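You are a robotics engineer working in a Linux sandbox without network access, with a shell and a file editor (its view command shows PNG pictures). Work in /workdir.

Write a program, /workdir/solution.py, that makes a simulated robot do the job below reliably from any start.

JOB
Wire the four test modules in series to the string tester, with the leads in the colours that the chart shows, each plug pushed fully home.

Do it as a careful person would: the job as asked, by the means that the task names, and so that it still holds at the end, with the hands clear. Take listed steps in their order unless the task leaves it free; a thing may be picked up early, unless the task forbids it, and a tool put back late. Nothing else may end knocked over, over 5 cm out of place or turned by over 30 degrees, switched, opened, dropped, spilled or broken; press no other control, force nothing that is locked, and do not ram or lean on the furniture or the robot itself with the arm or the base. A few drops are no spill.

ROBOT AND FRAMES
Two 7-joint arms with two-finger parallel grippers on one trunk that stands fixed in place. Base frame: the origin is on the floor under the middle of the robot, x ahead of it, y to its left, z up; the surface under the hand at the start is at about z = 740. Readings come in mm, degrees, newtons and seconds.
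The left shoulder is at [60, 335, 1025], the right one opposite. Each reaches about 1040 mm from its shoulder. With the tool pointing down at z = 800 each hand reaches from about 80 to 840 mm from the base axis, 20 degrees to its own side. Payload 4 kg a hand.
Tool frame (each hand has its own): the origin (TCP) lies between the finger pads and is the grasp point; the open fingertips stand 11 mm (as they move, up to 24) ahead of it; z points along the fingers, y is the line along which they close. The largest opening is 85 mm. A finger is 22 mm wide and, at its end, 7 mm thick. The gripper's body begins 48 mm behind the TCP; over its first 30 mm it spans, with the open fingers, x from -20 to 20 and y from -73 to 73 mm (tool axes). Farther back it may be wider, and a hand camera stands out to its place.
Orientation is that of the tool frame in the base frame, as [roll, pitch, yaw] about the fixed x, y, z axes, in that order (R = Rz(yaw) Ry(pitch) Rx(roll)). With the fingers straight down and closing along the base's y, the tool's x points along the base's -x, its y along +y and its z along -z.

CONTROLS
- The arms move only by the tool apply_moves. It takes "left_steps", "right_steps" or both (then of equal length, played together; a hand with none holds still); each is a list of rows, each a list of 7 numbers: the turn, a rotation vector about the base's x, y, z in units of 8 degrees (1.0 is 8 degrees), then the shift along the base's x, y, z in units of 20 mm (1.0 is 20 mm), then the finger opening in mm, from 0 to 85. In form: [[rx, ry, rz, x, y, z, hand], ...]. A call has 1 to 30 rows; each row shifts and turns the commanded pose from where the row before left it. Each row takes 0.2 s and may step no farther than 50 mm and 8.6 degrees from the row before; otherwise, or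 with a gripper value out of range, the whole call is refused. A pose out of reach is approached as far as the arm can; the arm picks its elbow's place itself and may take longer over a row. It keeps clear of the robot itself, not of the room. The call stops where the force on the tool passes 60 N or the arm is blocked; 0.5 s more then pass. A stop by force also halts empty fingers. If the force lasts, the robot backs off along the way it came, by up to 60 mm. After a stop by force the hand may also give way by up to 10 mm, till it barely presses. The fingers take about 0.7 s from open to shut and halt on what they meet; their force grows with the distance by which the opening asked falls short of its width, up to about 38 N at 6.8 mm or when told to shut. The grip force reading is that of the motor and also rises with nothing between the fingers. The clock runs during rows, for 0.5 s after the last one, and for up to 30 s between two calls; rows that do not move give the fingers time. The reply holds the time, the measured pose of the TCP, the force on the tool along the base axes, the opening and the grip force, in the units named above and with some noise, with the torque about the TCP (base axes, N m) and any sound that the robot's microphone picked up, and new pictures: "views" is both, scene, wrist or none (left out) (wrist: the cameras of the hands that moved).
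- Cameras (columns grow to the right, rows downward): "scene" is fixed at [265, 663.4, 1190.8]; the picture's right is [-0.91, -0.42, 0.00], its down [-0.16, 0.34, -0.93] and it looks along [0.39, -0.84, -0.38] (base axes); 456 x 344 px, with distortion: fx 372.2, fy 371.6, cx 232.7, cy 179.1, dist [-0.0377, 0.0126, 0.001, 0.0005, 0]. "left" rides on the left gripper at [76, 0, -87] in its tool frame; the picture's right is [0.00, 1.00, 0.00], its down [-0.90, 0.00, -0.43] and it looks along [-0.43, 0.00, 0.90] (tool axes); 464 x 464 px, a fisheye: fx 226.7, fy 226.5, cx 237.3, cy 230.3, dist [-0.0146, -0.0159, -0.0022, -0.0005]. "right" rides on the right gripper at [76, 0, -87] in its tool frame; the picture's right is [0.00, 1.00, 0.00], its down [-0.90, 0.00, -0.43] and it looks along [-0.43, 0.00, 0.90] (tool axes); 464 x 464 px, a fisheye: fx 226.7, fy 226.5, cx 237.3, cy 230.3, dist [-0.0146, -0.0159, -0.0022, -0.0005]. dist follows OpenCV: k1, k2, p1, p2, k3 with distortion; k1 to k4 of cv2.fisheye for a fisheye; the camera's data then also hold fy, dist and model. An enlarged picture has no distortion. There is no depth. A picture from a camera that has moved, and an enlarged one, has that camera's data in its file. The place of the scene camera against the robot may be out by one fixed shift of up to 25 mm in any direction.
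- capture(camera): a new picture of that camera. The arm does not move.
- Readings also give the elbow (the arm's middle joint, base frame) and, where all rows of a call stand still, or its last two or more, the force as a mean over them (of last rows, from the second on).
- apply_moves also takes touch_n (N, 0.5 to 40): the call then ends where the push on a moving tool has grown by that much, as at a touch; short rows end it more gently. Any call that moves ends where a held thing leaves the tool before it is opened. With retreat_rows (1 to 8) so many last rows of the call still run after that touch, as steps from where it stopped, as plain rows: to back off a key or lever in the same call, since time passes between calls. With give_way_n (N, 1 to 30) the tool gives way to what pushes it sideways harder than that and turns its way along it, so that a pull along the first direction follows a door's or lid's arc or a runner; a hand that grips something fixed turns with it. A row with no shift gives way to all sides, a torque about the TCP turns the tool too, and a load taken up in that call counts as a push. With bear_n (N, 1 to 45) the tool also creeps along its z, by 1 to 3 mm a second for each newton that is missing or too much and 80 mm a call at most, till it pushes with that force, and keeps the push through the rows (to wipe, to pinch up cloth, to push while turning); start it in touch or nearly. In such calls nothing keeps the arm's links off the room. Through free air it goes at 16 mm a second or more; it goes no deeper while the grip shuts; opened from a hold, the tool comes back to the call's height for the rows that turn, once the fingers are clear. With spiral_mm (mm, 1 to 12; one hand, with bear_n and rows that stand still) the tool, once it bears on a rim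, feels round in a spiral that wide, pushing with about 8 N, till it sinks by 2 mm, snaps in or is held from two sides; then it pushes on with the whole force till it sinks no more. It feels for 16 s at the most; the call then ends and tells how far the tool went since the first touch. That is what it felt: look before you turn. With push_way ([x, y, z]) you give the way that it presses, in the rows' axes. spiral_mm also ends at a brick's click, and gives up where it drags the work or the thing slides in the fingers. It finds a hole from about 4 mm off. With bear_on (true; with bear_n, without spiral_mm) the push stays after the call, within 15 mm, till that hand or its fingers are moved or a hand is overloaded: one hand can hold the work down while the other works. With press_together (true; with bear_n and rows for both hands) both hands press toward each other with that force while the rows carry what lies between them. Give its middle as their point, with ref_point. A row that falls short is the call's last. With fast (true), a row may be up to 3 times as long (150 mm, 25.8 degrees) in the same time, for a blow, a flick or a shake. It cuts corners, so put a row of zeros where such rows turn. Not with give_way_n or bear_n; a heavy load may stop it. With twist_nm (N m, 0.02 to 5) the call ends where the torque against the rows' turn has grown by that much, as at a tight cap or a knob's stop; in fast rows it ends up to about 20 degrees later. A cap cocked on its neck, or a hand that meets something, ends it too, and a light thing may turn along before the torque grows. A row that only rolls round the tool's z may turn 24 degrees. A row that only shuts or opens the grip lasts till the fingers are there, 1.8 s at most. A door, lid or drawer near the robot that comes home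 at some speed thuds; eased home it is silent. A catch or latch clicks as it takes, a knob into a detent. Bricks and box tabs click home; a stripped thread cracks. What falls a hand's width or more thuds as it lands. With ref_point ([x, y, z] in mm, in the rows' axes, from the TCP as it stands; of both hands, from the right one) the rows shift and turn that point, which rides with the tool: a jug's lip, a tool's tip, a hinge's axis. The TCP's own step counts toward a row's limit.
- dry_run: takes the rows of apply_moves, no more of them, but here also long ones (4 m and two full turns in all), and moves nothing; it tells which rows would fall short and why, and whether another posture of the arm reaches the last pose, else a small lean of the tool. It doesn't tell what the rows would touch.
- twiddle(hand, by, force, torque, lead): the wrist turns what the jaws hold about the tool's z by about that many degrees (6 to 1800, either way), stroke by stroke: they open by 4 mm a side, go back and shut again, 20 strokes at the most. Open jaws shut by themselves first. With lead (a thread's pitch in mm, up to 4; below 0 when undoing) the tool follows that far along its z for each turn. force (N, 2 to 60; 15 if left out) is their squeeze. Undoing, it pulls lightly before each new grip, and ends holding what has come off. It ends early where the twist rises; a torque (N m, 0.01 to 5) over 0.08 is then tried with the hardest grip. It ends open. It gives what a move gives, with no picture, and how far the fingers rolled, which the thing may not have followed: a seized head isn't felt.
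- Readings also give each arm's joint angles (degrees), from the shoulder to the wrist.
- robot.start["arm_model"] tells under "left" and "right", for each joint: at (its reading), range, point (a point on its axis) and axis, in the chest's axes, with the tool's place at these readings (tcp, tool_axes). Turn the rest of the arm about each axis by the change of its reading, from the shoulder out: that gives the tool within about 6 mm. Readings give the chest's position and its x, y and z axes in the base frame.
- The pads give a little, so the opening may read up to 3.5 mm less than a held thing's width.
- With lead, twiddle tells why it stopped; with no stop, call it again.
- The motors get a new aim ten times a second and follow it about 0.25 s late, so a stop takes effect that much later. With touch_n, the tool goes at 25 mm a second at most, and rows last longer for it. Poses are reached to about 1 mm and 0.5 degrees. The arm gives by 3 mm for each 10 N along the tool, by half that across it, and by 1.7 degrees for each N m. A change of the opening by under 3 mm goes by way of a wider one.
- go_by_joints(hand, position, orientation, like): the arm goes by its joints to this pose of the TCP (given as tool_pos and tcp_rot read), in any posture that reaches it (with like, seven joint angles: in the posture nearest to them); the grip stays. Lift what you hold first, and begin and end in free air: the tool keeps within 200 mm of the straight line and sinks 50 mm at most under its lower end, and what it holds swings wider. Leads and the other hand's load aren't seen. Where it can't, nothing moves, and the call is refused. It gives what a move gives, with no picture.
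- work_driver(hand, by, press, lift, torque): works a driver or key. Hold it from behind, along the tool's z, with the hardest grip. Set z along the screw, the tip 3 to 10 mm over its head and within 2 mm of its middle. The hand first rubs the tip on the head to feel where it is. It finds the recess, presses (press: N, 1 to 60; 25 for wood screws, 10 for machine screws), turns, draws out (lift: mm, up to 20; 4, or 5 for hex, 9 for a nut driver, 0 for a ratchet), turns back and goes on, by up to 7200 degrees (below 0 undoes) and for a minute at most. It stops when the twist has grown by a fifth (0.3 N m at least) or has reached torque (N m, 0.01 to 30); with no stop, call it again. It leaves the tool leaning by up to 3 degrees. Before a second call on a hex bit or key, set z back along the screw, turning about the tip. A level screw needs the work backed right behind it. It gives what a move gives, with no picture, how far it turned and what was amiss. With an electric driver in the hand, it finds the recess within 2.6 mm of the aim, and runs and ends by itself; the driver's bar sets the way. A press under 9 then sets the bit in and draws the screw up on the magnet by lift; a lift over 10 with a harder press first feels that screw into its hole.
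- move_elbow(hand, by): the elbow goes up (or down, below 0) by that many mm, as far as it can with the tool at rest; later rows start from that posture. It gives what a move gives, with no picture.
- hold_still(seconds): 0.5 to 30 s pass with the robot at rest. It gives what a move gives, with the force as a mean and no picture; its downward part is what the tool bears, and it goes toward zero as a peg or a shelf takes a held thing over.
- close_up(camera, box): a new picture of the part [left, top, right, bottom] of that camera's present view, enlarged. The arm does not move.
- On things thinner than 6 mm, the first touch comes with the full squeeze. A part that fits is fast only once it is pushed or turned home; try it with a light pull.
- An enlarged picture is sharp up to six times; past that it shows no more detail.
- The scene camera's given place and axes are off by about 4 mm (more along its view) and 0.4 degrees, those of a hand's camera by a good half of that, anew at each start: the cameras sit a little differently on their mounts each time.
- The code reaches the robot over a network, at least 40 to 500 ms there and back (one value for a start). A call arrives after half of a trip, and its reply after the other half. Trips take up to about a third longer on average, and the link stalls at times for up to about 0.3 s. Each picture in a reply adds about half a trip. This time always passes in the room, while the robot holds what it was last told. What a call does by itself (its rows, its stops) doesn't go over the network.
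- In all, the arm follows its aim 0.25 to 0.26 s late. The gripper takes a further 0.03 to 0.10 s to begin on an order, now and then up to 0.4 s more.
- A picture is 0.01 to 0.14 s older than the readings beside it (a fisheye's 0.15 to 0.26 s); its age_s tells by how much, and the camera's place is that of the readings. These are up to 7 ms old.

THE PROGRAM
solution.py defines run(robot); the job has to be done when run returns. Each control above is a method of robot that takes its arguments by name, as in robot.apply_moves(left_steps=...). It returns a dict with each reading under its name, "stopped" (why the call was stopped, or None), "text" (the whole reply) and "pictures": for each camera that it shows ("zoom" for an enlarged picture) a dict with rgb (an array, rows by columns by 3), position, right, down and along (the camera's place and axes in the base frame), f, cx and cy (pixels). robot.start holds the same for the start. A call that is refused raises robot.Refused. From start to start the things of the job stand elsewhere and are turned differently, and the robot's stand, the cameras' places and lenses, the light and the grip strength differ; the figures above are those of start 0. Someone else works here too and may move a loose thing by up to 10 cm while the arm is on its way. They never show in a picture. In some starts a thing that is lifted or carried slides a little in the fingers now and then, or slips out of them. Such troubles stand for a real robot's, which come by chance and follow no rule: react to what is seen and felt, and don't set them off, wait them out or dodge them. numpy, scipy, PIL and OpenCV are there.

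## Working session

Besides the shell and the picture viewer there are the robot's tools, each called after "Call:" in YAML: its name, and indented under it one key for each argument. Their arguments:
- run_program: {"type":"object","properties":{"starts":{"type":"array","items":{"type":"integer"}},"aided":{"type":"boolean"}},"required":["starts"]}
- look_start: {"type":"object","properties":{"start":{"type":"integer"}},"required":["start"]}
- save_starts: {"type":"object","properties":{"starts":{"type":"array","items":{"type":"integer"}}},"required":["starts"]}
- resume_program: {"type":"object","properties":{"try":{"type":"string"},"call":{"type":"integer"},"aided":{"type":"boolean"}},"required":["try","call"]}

Start 0 reads:
clock: 0.0
left_tool_pos: [519.2, 160.8, 1019.0]
left_tcp_rot: [-180.0, 0.0, 180.0]
left_force: [-0.4, -0.2, 0.2]
left_ft_torque: [0.01, -0.04, -0.01]
left_opening: 85.0
left_grasp_force: 0.0
left_joint angles: [-0.3, 29.9, -34.3, 76.9, 16.7, 78.2, 146.1]
left_elbow: [267.0, 339.9, 1390.3]
right_tool_pos: [462.6, -285.4, 1066.1]
right_tcp_rot: [180.0, 0.0, 180.0]
right_force: [-0.4, -0.5, 0.5]
right_ft_torque: [0.0, 0.03, -0.01]
right_opening: 85.1
right_grasp_force: 0.0
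right_joint angles: [-41.6, 32.9, -80.8, 86.1, 32.5, 88.3, 141.4]
right_elbow: [221.1, -486.3, 1381.8]
chest position: [0.0, 0.1, 1024.7]
chest axes: [[1.0, 0.0004, 0.0], [-0.0004, 1.0, 0.0], [0.0, 0.0, 1.0]]
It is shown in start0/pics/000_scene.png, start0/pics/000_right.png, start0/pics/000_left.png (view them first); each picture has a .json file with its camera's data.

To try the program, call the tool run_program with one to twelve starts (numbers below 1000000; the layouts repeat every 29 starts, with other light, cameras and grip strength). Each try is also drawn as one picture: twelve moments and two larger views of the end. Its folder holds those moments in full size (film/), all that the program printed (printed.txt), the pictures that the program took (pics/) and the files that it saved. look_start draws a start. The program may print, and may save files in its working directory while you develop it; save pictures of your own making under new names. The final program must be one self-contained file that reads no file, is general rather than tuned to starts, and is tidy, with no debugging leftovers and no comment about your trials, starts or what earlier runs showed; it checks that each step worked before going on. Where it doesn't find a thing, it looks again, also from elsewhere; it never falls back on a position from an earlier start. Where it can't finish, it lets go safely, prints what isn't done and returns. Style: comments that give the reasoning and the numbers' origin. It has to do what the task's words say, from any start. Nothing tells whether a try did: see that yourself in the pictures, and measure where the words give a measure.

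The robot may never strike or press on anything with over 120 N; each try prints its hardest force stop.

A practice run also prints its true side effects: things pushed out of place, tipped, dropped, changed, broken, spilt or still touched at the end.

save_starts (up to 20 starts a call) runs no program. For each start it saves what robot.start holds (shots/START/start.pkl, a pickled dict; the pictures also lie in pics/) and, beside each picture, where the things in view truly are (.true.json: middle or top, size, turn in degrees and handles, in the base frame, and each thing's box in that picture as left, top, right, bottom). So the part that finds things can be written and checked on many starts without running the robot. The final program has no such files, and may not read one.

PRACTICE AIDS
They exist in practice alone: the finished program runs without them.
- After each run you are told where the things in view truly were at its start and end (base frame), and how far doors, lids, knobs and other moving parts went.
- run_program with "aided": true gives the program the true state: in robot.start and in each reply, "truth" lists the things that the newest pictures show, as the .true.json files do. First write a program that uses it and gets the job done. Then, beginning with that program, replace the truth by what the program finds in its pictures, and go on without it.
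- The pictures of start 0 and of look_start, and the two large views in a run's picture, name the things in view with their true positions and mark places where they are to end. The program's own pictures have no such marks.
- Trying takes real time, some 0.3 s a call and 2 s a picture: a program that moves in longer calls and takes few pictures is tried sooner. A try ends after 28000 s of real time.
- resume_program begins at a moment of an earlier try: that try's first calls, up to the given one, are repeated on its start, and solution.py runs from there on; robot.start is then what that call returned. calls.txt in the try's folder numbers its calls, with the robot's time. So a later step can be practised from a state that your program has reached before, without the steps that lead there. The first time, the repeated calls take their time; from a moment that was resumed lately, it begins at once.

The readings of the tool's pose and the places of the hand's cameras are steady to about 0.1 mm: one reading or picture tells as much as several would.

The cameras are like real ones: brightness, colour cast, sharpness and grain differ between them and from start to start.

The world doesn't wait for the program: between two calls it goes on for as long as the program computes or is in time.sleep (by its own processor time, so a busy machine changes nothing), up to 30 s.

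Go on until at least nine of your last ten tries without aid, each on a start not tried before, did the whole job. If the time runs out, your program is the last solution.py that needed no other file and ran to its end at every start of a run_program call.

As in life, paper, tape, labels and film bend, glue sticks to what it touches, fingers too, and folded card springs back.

```bash
cd /workdir; ls -laR . | head -50; cat start0/pics/*.json; nproc; free -g; python3 -c "import cv2, scipy, numpy; print(cv2.__version__, scipy.__version__, numpy.__version__)"
```

```text
.:
total 16
drwxr-xr-x  4 agent agent 4096 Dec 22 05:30 .
drwxr-xr-x 22 root  root  4096 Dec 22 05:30 ..
drwxr-xr-x  2 agent agent 4096 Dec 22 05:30 pics
drwxr-xr-x  3 agent agent 4096 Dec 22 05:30 start0

./pics:
total 8
drwxr-xr-x 2 agent agent 4096 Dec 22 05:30 .
drwxr-xr-x 4 agent agent 4096 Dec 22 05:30 ..

./start0:
total 12
drwxr-xr-x 3 agent agent 4096 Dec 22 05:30 .
drwxr-xr-x 4 agent agent 4096 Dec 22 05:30 ..
drwxr-xr-x 2 agent agent 4096 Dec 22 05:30 pics

./start0/pics:
total 828
drwxr-xr-x 2 agent agent   4096 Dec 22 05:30 .
drwxr-xr-x 3 agent agent   4096 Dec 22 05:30 ..
-rw-r--r-- 1 agent agent    272 Jan  1  1970 000_left.json
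-rw-r--r-- 1 agent agent 284213 Jan  1  1970 000_left.png
-rw-r--r-- 1 agent agent    273 Jan  1  1970 000_right.json
-rw-r--r-- 1 agent agent 290930 Jan  1  1970 000_right.png
-rw-r--r-- 1 agent agent    272 Jan  1  1970 000_scene.json
-rw-r--r-- 1 agent agent 243884 Jan  1  1970 000_scene.png
{"position": [442.5, 161.5, 1106.1], "right": [-0.0005, 1.0, 0.0021], "down": [0.9032, -0.0005, 0.4292], "along": [0.4292, 0.002, -0.9032], "f": 226.7, "cx": 237.3, "cy": 230.3, "fy": 226.5, "dist": [-0.0146, -0.0159, -0.0022, -0.0005], "model": "fisheye", "age_s": 0.193}{"position": [387.3, -284.5, 1153.3], "right": [0.0001, 1.0, 0.0024], "down": [0.9029, -0.0012, 0.4297], "along": [0.4297, 0.0021, -0.9029], "f": 226.7, "cx": 237.3, "cy": 230.3, "fy": 226.5, "dist": [-0.0146, -0.0159, -0.0022, -0.0005], "model": "fisheye", "age_s": 0.203}{"position": [265.0, 663.4, 1190.8], "right": [-0.9054, -0.4245, 0.0], "down": [-0.1594, 0.34, -0.9268], "along": [0.3934, -0.8391, -0.3755], "f": 372.2, "cx": 232.7, "cy": 179.1, "fy": 371.6, "dist": [-0.0377, 0.0126, 0.001, 0.0005, 0], "model": "radial", "age_s": 0.104}2
               total        used        free      shared  buff/cache   available
Mem:               3           0           3           0           0           3
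Swap:              0           0           0
4.12.0 1.16.1 2.3.5
```

View /workdir/start0/pics/000_scene.png

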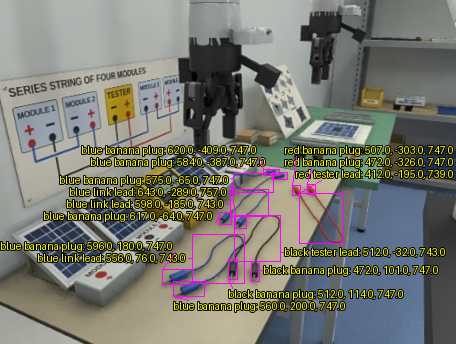

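View /workdir/start0/pics/000_right.png

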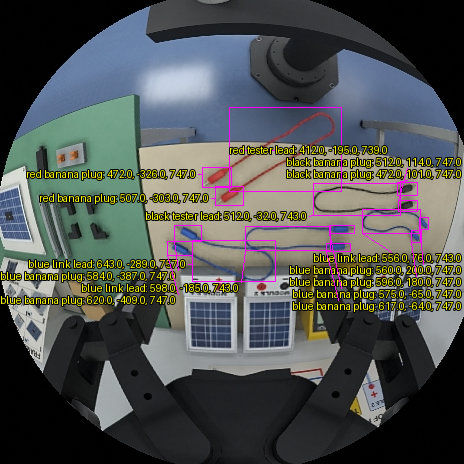

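View /workdir/start0/pics/000_left.png

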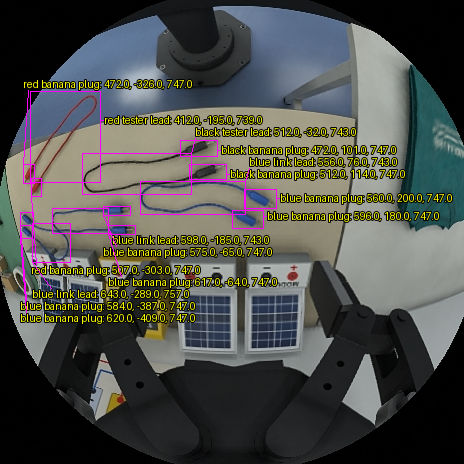

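Call:
save_starts:
  starts: [0,1,2,3,4,5,6,7,8,9,10,11,12,13,14]

```text
shots/0: start.pkl, pics/000_scene.true.json, pics/000_right.true.json, pics/000_left.true.json
shots/1: start.pkl, pics/000_scene.true.json, pics/000_right.true.json, pics/000_left.true.json
shots/2: start.pkl, pics/000_scene.true.json, pics/000_right.true.json, pics/000_left.true.json
shots/3: start.pkl, pics/000_scene.true.json, pics/000_right.true.json, pics/000_left.true.json
shots/4: start.pkl, pics/000_scene.true.json, pics/000_right.true.json, pics/000_left.true.json
shots/5: start.pkl, pics/000_scene.true.json, pics/000_right.true.json, pics/000_left.true.json
shots/6: start.pkl, pics/000_scene.true.json, pics/000_right.true.json, pics/000_left.true.json
shots/7: start.pkl, pics/000_scene.true.json, pics/000_right.true.json, pics/000_left.true.json
shots/8: start.pkl, pics/000_scene.true.json, pics/000_right.true.json, pics/000_left.true.json
shots/9: start.pkl, pics/000_scene.true.json, pics/000_right.true.json, pics/000_left.true.json
shots/10: start.pkl, pics/000_scene.true.json, pics/000_right.true.json, pics/000_left.true.json
shots/11: start.pkl, pics/000_scene.true.json, pics/000_right.true.json, pics/000_left.true.json
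shots/12: start.pkl, pics/000_scene.true.json, pics/000_right.true.json, pics/000_left.true.json
shots/13: start.pkl, pics/000_scene.true.json, pics/000_right.true.json, pics/000_left.true.json
shots/14: start.pkl, pics/000_scene.true.json, pics/000_right.true.json, pics/000_left.true.json
```

Call:
save_starts:
  starts: [15,16,17,18,19,20,21,22,23,24,25,26,27,28]

```text
shots/15: start.pkl, pics/000_scene.true.json, pics/000_right.true.json, pics/000_left.true.json
shots/16: start.pkl, pics/000_scene.true.json, pics/000_right.true.json, pics/000_left.true.json
shots/17: start.pkl, pics/000_scene.true.json, pics/000_right.true.json, pics/000_left.true.json
shots/18: start.pkl, pics/000_scene.true.json, pics/000_right.true.json, pics/000_left.true.json
shots/19: start.pkl, pics/000_scene.true.json, pics/000_right.true.json, pics/000_left.true.json
shots/20: start.pkl, pics/000_scene.true.json, pics/000_right.true.json, pics/000_left.true.json
shots/21: start.pkl, pics/000_scene.true.json, pics/000_right.true.json, pics/000_left.true.json
shots/22: start.pkl, pics/000_scene.true.json, pics/000_right.true.json, pics/000_left.true.json
shots/23: start.pkl, pics/000_scene.true.json, pics/000_right.true.json, pics/000_left.true.json
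shots/24: start.pkl, pics/000_scene.true.json, pics/000_right.true.json, pics/000_left.true.json
shots/25: start.pkl, pics/000_scene.true.json, pics/000_right.true.json, pics/000_left.true.json
shots/26: start.pkl, pics/000_scene.true.json, pics/000_right.true.json, pics/000_left.true.json
shots/27: start.pkl, pics/000_scene.true.json, pics/000_right.true.json, pics/000_left.true.json
shots/28: start.pkl, pics/000_scene.true.json, pics/000_right.true.json, pics/000_left.true.json
```

```bash
cd /workdir; ls -R shots/0; cat shots/0/pics/000_left.true.json; echo; python3 -c "
import pickle
d=pickle.load(open('shots/0/start.pkl','rb'))
for k,v in d.items():
    if k=='pictures':
        for c,p in v.items():
            print(c,{a:(b.shape if hasattr(b,'shape') and b.ndim>1 else b) for a,b in p.items()})
    else: print(k,v)
"
```

```text
shots/0:
pics
start.pkl

shots/0/pics:
000_left.json
000_left.png
000_left.true.json
000_right.json
000_right.png
000_right.true.json
000_scene.json
000_scene.png
000_scene.true.json
{"time_s": 0.0, "things": [{"name": "black tester lead", "centre": [512.0, -32.0, 743.0], "corners": [[481.0, 74.0, 747.0], [503.0, -130.0, 742.0], [530.0, -130.0, 742.0], [521.0, 87.0, 747.0]], "top_z": 747.0, "box": [82, 153, 191, 194]}, {"name": "black banana plug", "centre": [472.0, 101.0, 747.0], "size": [14.0, 14.0, 61.0], "yaw": 63.0, "tilt": 90, "foot_top_z": [740.0, 754.0], "box": [180, 140, 217, 156]}, {"name": "black banana plug", "centre": [512.0, 114.0, 747.0], "size": [14.0, 14.0, 61.0], "yaw": 63.0, "tilt": 90, "foot_top_z": [740.0, 754.0], "box": [189, 164, 226, 179]}, {"name": "red tester lead", "centre": [412.0, -195.0, 739.0], "corners": [[344.0, -122.0, 724.0], [456.0, -302.0, 747.0], [492.0, -279.0, 747.0], [368.0, -102.0, 728.0]], "top_z":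 747.0, "box": [30, 91, 100, 182]}, {"name": "red banana plug", "centre": [472.0, -326.0, 747.0], "size": [14.0, 14.0, 61.0], "yaw": -155.0, "tilt": 90, "foot_top_z": [740.0, 754.0], "box": [23, 164, 34, 183]}, {"name": "red banana plug", "centre": [507.0, -303.0, 747.0], "size": [14.0, 14.0, 61.0], "yaw": -155.0, "tilt": 90, "foot_top_z": [740.0, 754.0], "box": [31, 178, 41, 196]}, {"name": "blue link lead", "centre": [556.0, 76.0, 743.0], "corners": [[546.0, 175.0, 747.0], [544.0, -3.0, 742.0], [571.0, -4.0, 742.0], [583.0, 155.0, 747.0]], "top_z": 747.0, "box": [140, 181, 245, 214]}, {"name": "blue banana plug", "centre": [560.0, 200.0, 747.0], "size": [14.0, 14.0, 61.0], "yaw": 118.0, "tilt": 90, "foot_top_z": [740.0, 754.0], "box": [244, 189, 276, 208]}, {"name": "blue banana plug", "centre": [596.0, 180.0, 747.0], "size": [14.0, 14.0, 61.0], "yaw": 15.0, "tilt": 90, "foot_top_z": [740.0, 754.0], "box": [232, 210, 263, 228]}, {"name": "blue link lead", "centre": [598.0, -185.0, 743.0], "corners": [[575.0, -93.0, 747.0], [583.0, -261.0, 742.0], [613.0, -265.0, 742.0], [617.0, -92.0, 747.0]], "top_z": 747.0, "box": [52, 208, 108, 233]}, {"name": "blue banana plug", "centre": [575.0, -65.0, 747.0], "size": [14.0, 14.0, 61.0], "yaw": 142.0, "tilt": 90, "foot_top_z": [740.0, 754.0], "box": [103, 206, 130, 215]}, {"name": "blue banana plug", "centre": [617.0, -64.0, 747.0], "size": [14.0, 14.0, 61.0], "yaw": 135.0, "tilt": 90, "foot_top_z": [740.0, 754.0], "box": [108, 225, 135, 234]}, {"name": "blue link lead", "centre": [643.0, -289.0, 757.0], "corners": [[599.0, -363.0, 747.0], [635.0, -385.0, 747.0], [669.0, -226.0, 779.0], [641.0, -215.0, 759.0]], "top_z": 782.0, "box": [32, 223, 70, 262]}, {"name": "blue banana plug", "centre": [584.0, -387.0, 747.0], "size": [14.0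, 14.0, 61.0], "yaw": 128.0, "tilt": 90, "foot_top_z": [740.0, 754.0], "box": [20, 212, 33, 225]}, {"name": "blue banana plug", "centre": [620.0, -409.0, 747.0], "size": [14.0, 14.0, 61.0], "yaw": 129.0, "tilt": 90, "foot_top_z": [740.0, 754.0], "box": [20, 225, 32, 238]}]}
stopped None
text clock: 0.0
left_tool_pos: [519.2, 160.8, 1019.0]
left_tcp_rot: [-180.0, 0.0, 180.0]
left_force: [-0.4, -0.2, 0.2]
left_ft_torque: [0.01, -0.04, -0.01]
left_opening: 85.0
left_grasp_force: 0.0
left_joint angles: [-0.3, 29.9, -34.3, 76.9, 16.7, 78.2, 146.1]
left_elbow: [267.0, 339.9, 1390.3]
right_tool_pos: [462.6, -285.4, 1066.1]
right_tcp_rot: [180.0, 0.0, 180.0]
right_force: [-0.4, -0.5, 0.5]
right_ft_torque: [0.0, 0.03, -0.01]
right_opening: 85.1
right_grasp_force: 0.0
right_joint angles: [-41.6, 32.9, -80.8, 86.1, 32.5, 88.3, 141.4]
right_elbow: [221.1, -486.3, 1381.8]
chest position: [0.0, 0.1, 1024.7]
chest axes: [[1.0, 0.0004, 0.0], [-0.0004, 1.0, 0.0], [0.0, 0.0, 1.0]]
clock 0.0
left_tool_pos [519.2, 160.8, 1019.0]
left_tcp_rot [-180.0, 0.0, 180.0]
left_force [-0.4, -0.2, 0.2]
left_ft_torque [0.01, -0.04, -0.01]
left_opening 85.0
left_grasp_force 0.0
left_joint angles [-0.3, 29.9, -34.3, 76.9, 16.7, 78.2, 146.1]
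left_elbow [267.0, 339.9, 1390.3]
right_tool_pos [462.6, -285.4, 1066.1]
right_tcp_rot [180.0, 0.0, 180.0]
right_force [-0.4, -0.5, 0.5]
right_ft_torque [0.0, 0.03, -0.01]
right_opening 85.1
right_grasp_force 0.0
right_joint angles [-41.6, 32.9, -80.8, 86.1, 32.5, 88.3, 141.4]
right_elbow [221.1, -486.3, 1381.8]
chest position [0.0, 0.1, 1024.7]
chest axes [[1.0, 0.0004, 0.0], [-0.0004, 1.0, 0.0], [0.0, 0.0, 1.0]]
scene {'position': array([ 265. ,  663.4, 1190.8]), 'right': array([-0.9054, -0.4245,  0.    ]), 'down': array([-0.1594,  0.34  , -0.9268]), 'along': array([ 0.3934, -0.8391, -0.3755]), 'f': 372.2, 'cx': 232.7, 'cy': 179.1, 'fy': 371.6, 'dist': array([-0.0377,  0.0126,  0.001 ,  0.0005,  0.    ]), 'model': 'radial', 'age_s': 0.104, 'rgb': (344, 456, 3)}
right {'position': array([ 387.3, -284.5, 1153.3]), 'right': array([1.0e-04, 1.0e+00, 2.4e-03]), 'down': array([ 0.9029, -0.0012,  0.4297]), 'along': array([ 0.4297,  0.0021, -0.9029]), 'f': 226.7, 'cx': 237.3, 'cy': 230.3, 'fy': 226.5, 'dist': array([-0.0146, -0.0159, -0.0022, -0.0005]), 'model': 'fisheye', 'age_s': 0.203, 'rgb': (464, 464, 3)}
left {'position': array([ 442.5,  161.5, 1106.1]), 'right': array([-5.0e-04,  1.0e+00,  2.1e-03]), 'down': array([ 9.032e-01, -5.000e-04,  4.292e-01]), 'along': array([ 0.4292,  0.002 , -0.9032]), 'f': 226.7, 'cx': 237.3, 'cy': 230.3, 'fy': 226.5, 'dist': array([-0.0146, -0.0159, -0.0022, -0.0005]), 'model': 'fisheye', 'age_s': 0.193, 'rgb': (464, 464, 3)}
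arm_model {'left': {'at': [-0.29, 29.93, -34.31, 76.9, 16.7, 78.17, 146.14], 'range': [[-175.0, 175.0], [-126.0, 126.0], [-175.0, 175.0], [2.0, 145.0], [-175.0, 175.0], [-117.0, 117.0], [-175.0, 175.0]], 'point': [[60.0, 330.0, -128.4], [60.0, 335.4, 0.0], [164.9, 342.3, 182.3], [266.8, 337.5, 366.4], [433.2, 218.7, 325.5], [519.2, 160.8, 303.8], [519.1, 160.6, 136.3]], 'axis': [[0.0, 0.0, -1.0], [-0.0051, 1.0, 0.0], [0.499, 0.0025, 0.8666], [0.4843, 0.8284, -0.2813], [0.813, -0.5449, -0.205], [0.5568, 0.8307, 0.0], [0.0001, 0.0, -1.0]], 'slides': [False, False, False, False, False, False, False], 'tcp': [519.1, 160.6, -5.7], 'tool_axes': [[-1.0, -0.0005, -0.0001], [-0.0005, 1.0, 0.0], [0.0001, 0.0, -1.0]]}, 'right': {'at': [-41.56, 32.94, -80.8, 86.1, 32.48, 88.26, 141.4], 'range': [[-175.0, 175.0], [-126.0, 126.0], [-175.0, 175.0], [2.0, 145.0], [-175.0, 175.0], [-117.0, 117.0], [-175.0, 175.0]], 'point': [[60.0, -330.0, -128.4], [56.4, -334.0, 0.0], [137.8, -414.7, 176.6], [220.1, -486.3, 356.5], [379.7, -352.1, 353.8], [462.3, -285.9, 350.6], [462.3, -285.7, 183.2]], 'axis': [[0.0, 0.0, 1.0], [0.6634, 0.7483, 0.0], [-0.4069, 0.3607, -0.8393], [-0.5138, 0.6692, 0.5367], [-0.7812, -0.6236, 0.0297], [-0.6238, 0.7815, -0.0001], [-0.0006, -0.0003, 1.0]], 'slides': [False, False, False, False, False, False, False], 'tcp': [462.4, -285.6, 41.1], 'tool_axes': [[-1.0, 0.0001, -0.0006], [0.0001, 1.0, 0.0003], [0.0006, 0.0003, -1.0]]}}
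```

```bash
cd /workdir; mkdir -p dev view; cat > dev/mont.py <<'E'
import pickle,sys,numpy as np,cv2
def load(s): return pickle.load(open(f'/workdir/shots/{s}/start.pkl','rb'))
if __name__=='__main__':
    for g in range(0,29,6):
        ims=[]
        for s in range(g,min(g+6,29)):
            im=load(s)['pictures']['scene']['rgb'][:,:,::-1].copy()
            im=cv2.resize(im,None,fx=1.4,fy=1.4,interpolation=cv2.INTER_CUBIC)
            cv2.putText(im,str(s),(5,25),0,0.9,(0,0,255),2)
            ims.append(im)
        while len(ims)<6: ims.append(ims[0]*0)
        cv2.imwrite(f'view/scene_{g}.png',np.vstack([np.hstack(ims[:3]),np.hstack(ims[3:])]))
E
python3 dev/mont.py; python3 -c "
import sys; sys.path.insert(0,'dev')
from mont import *
d=load(0)
ims=[cv2.resize(d['pictures'][c]['rgb'][:,:,::-1],None,fx=2,fy=2,interpolation=cv2.INTER_CUBIC) for c in ('right','left')]
cv2.imwrite('view/a.png',np.hstack(ims))
"
```

```text
(no output)
```

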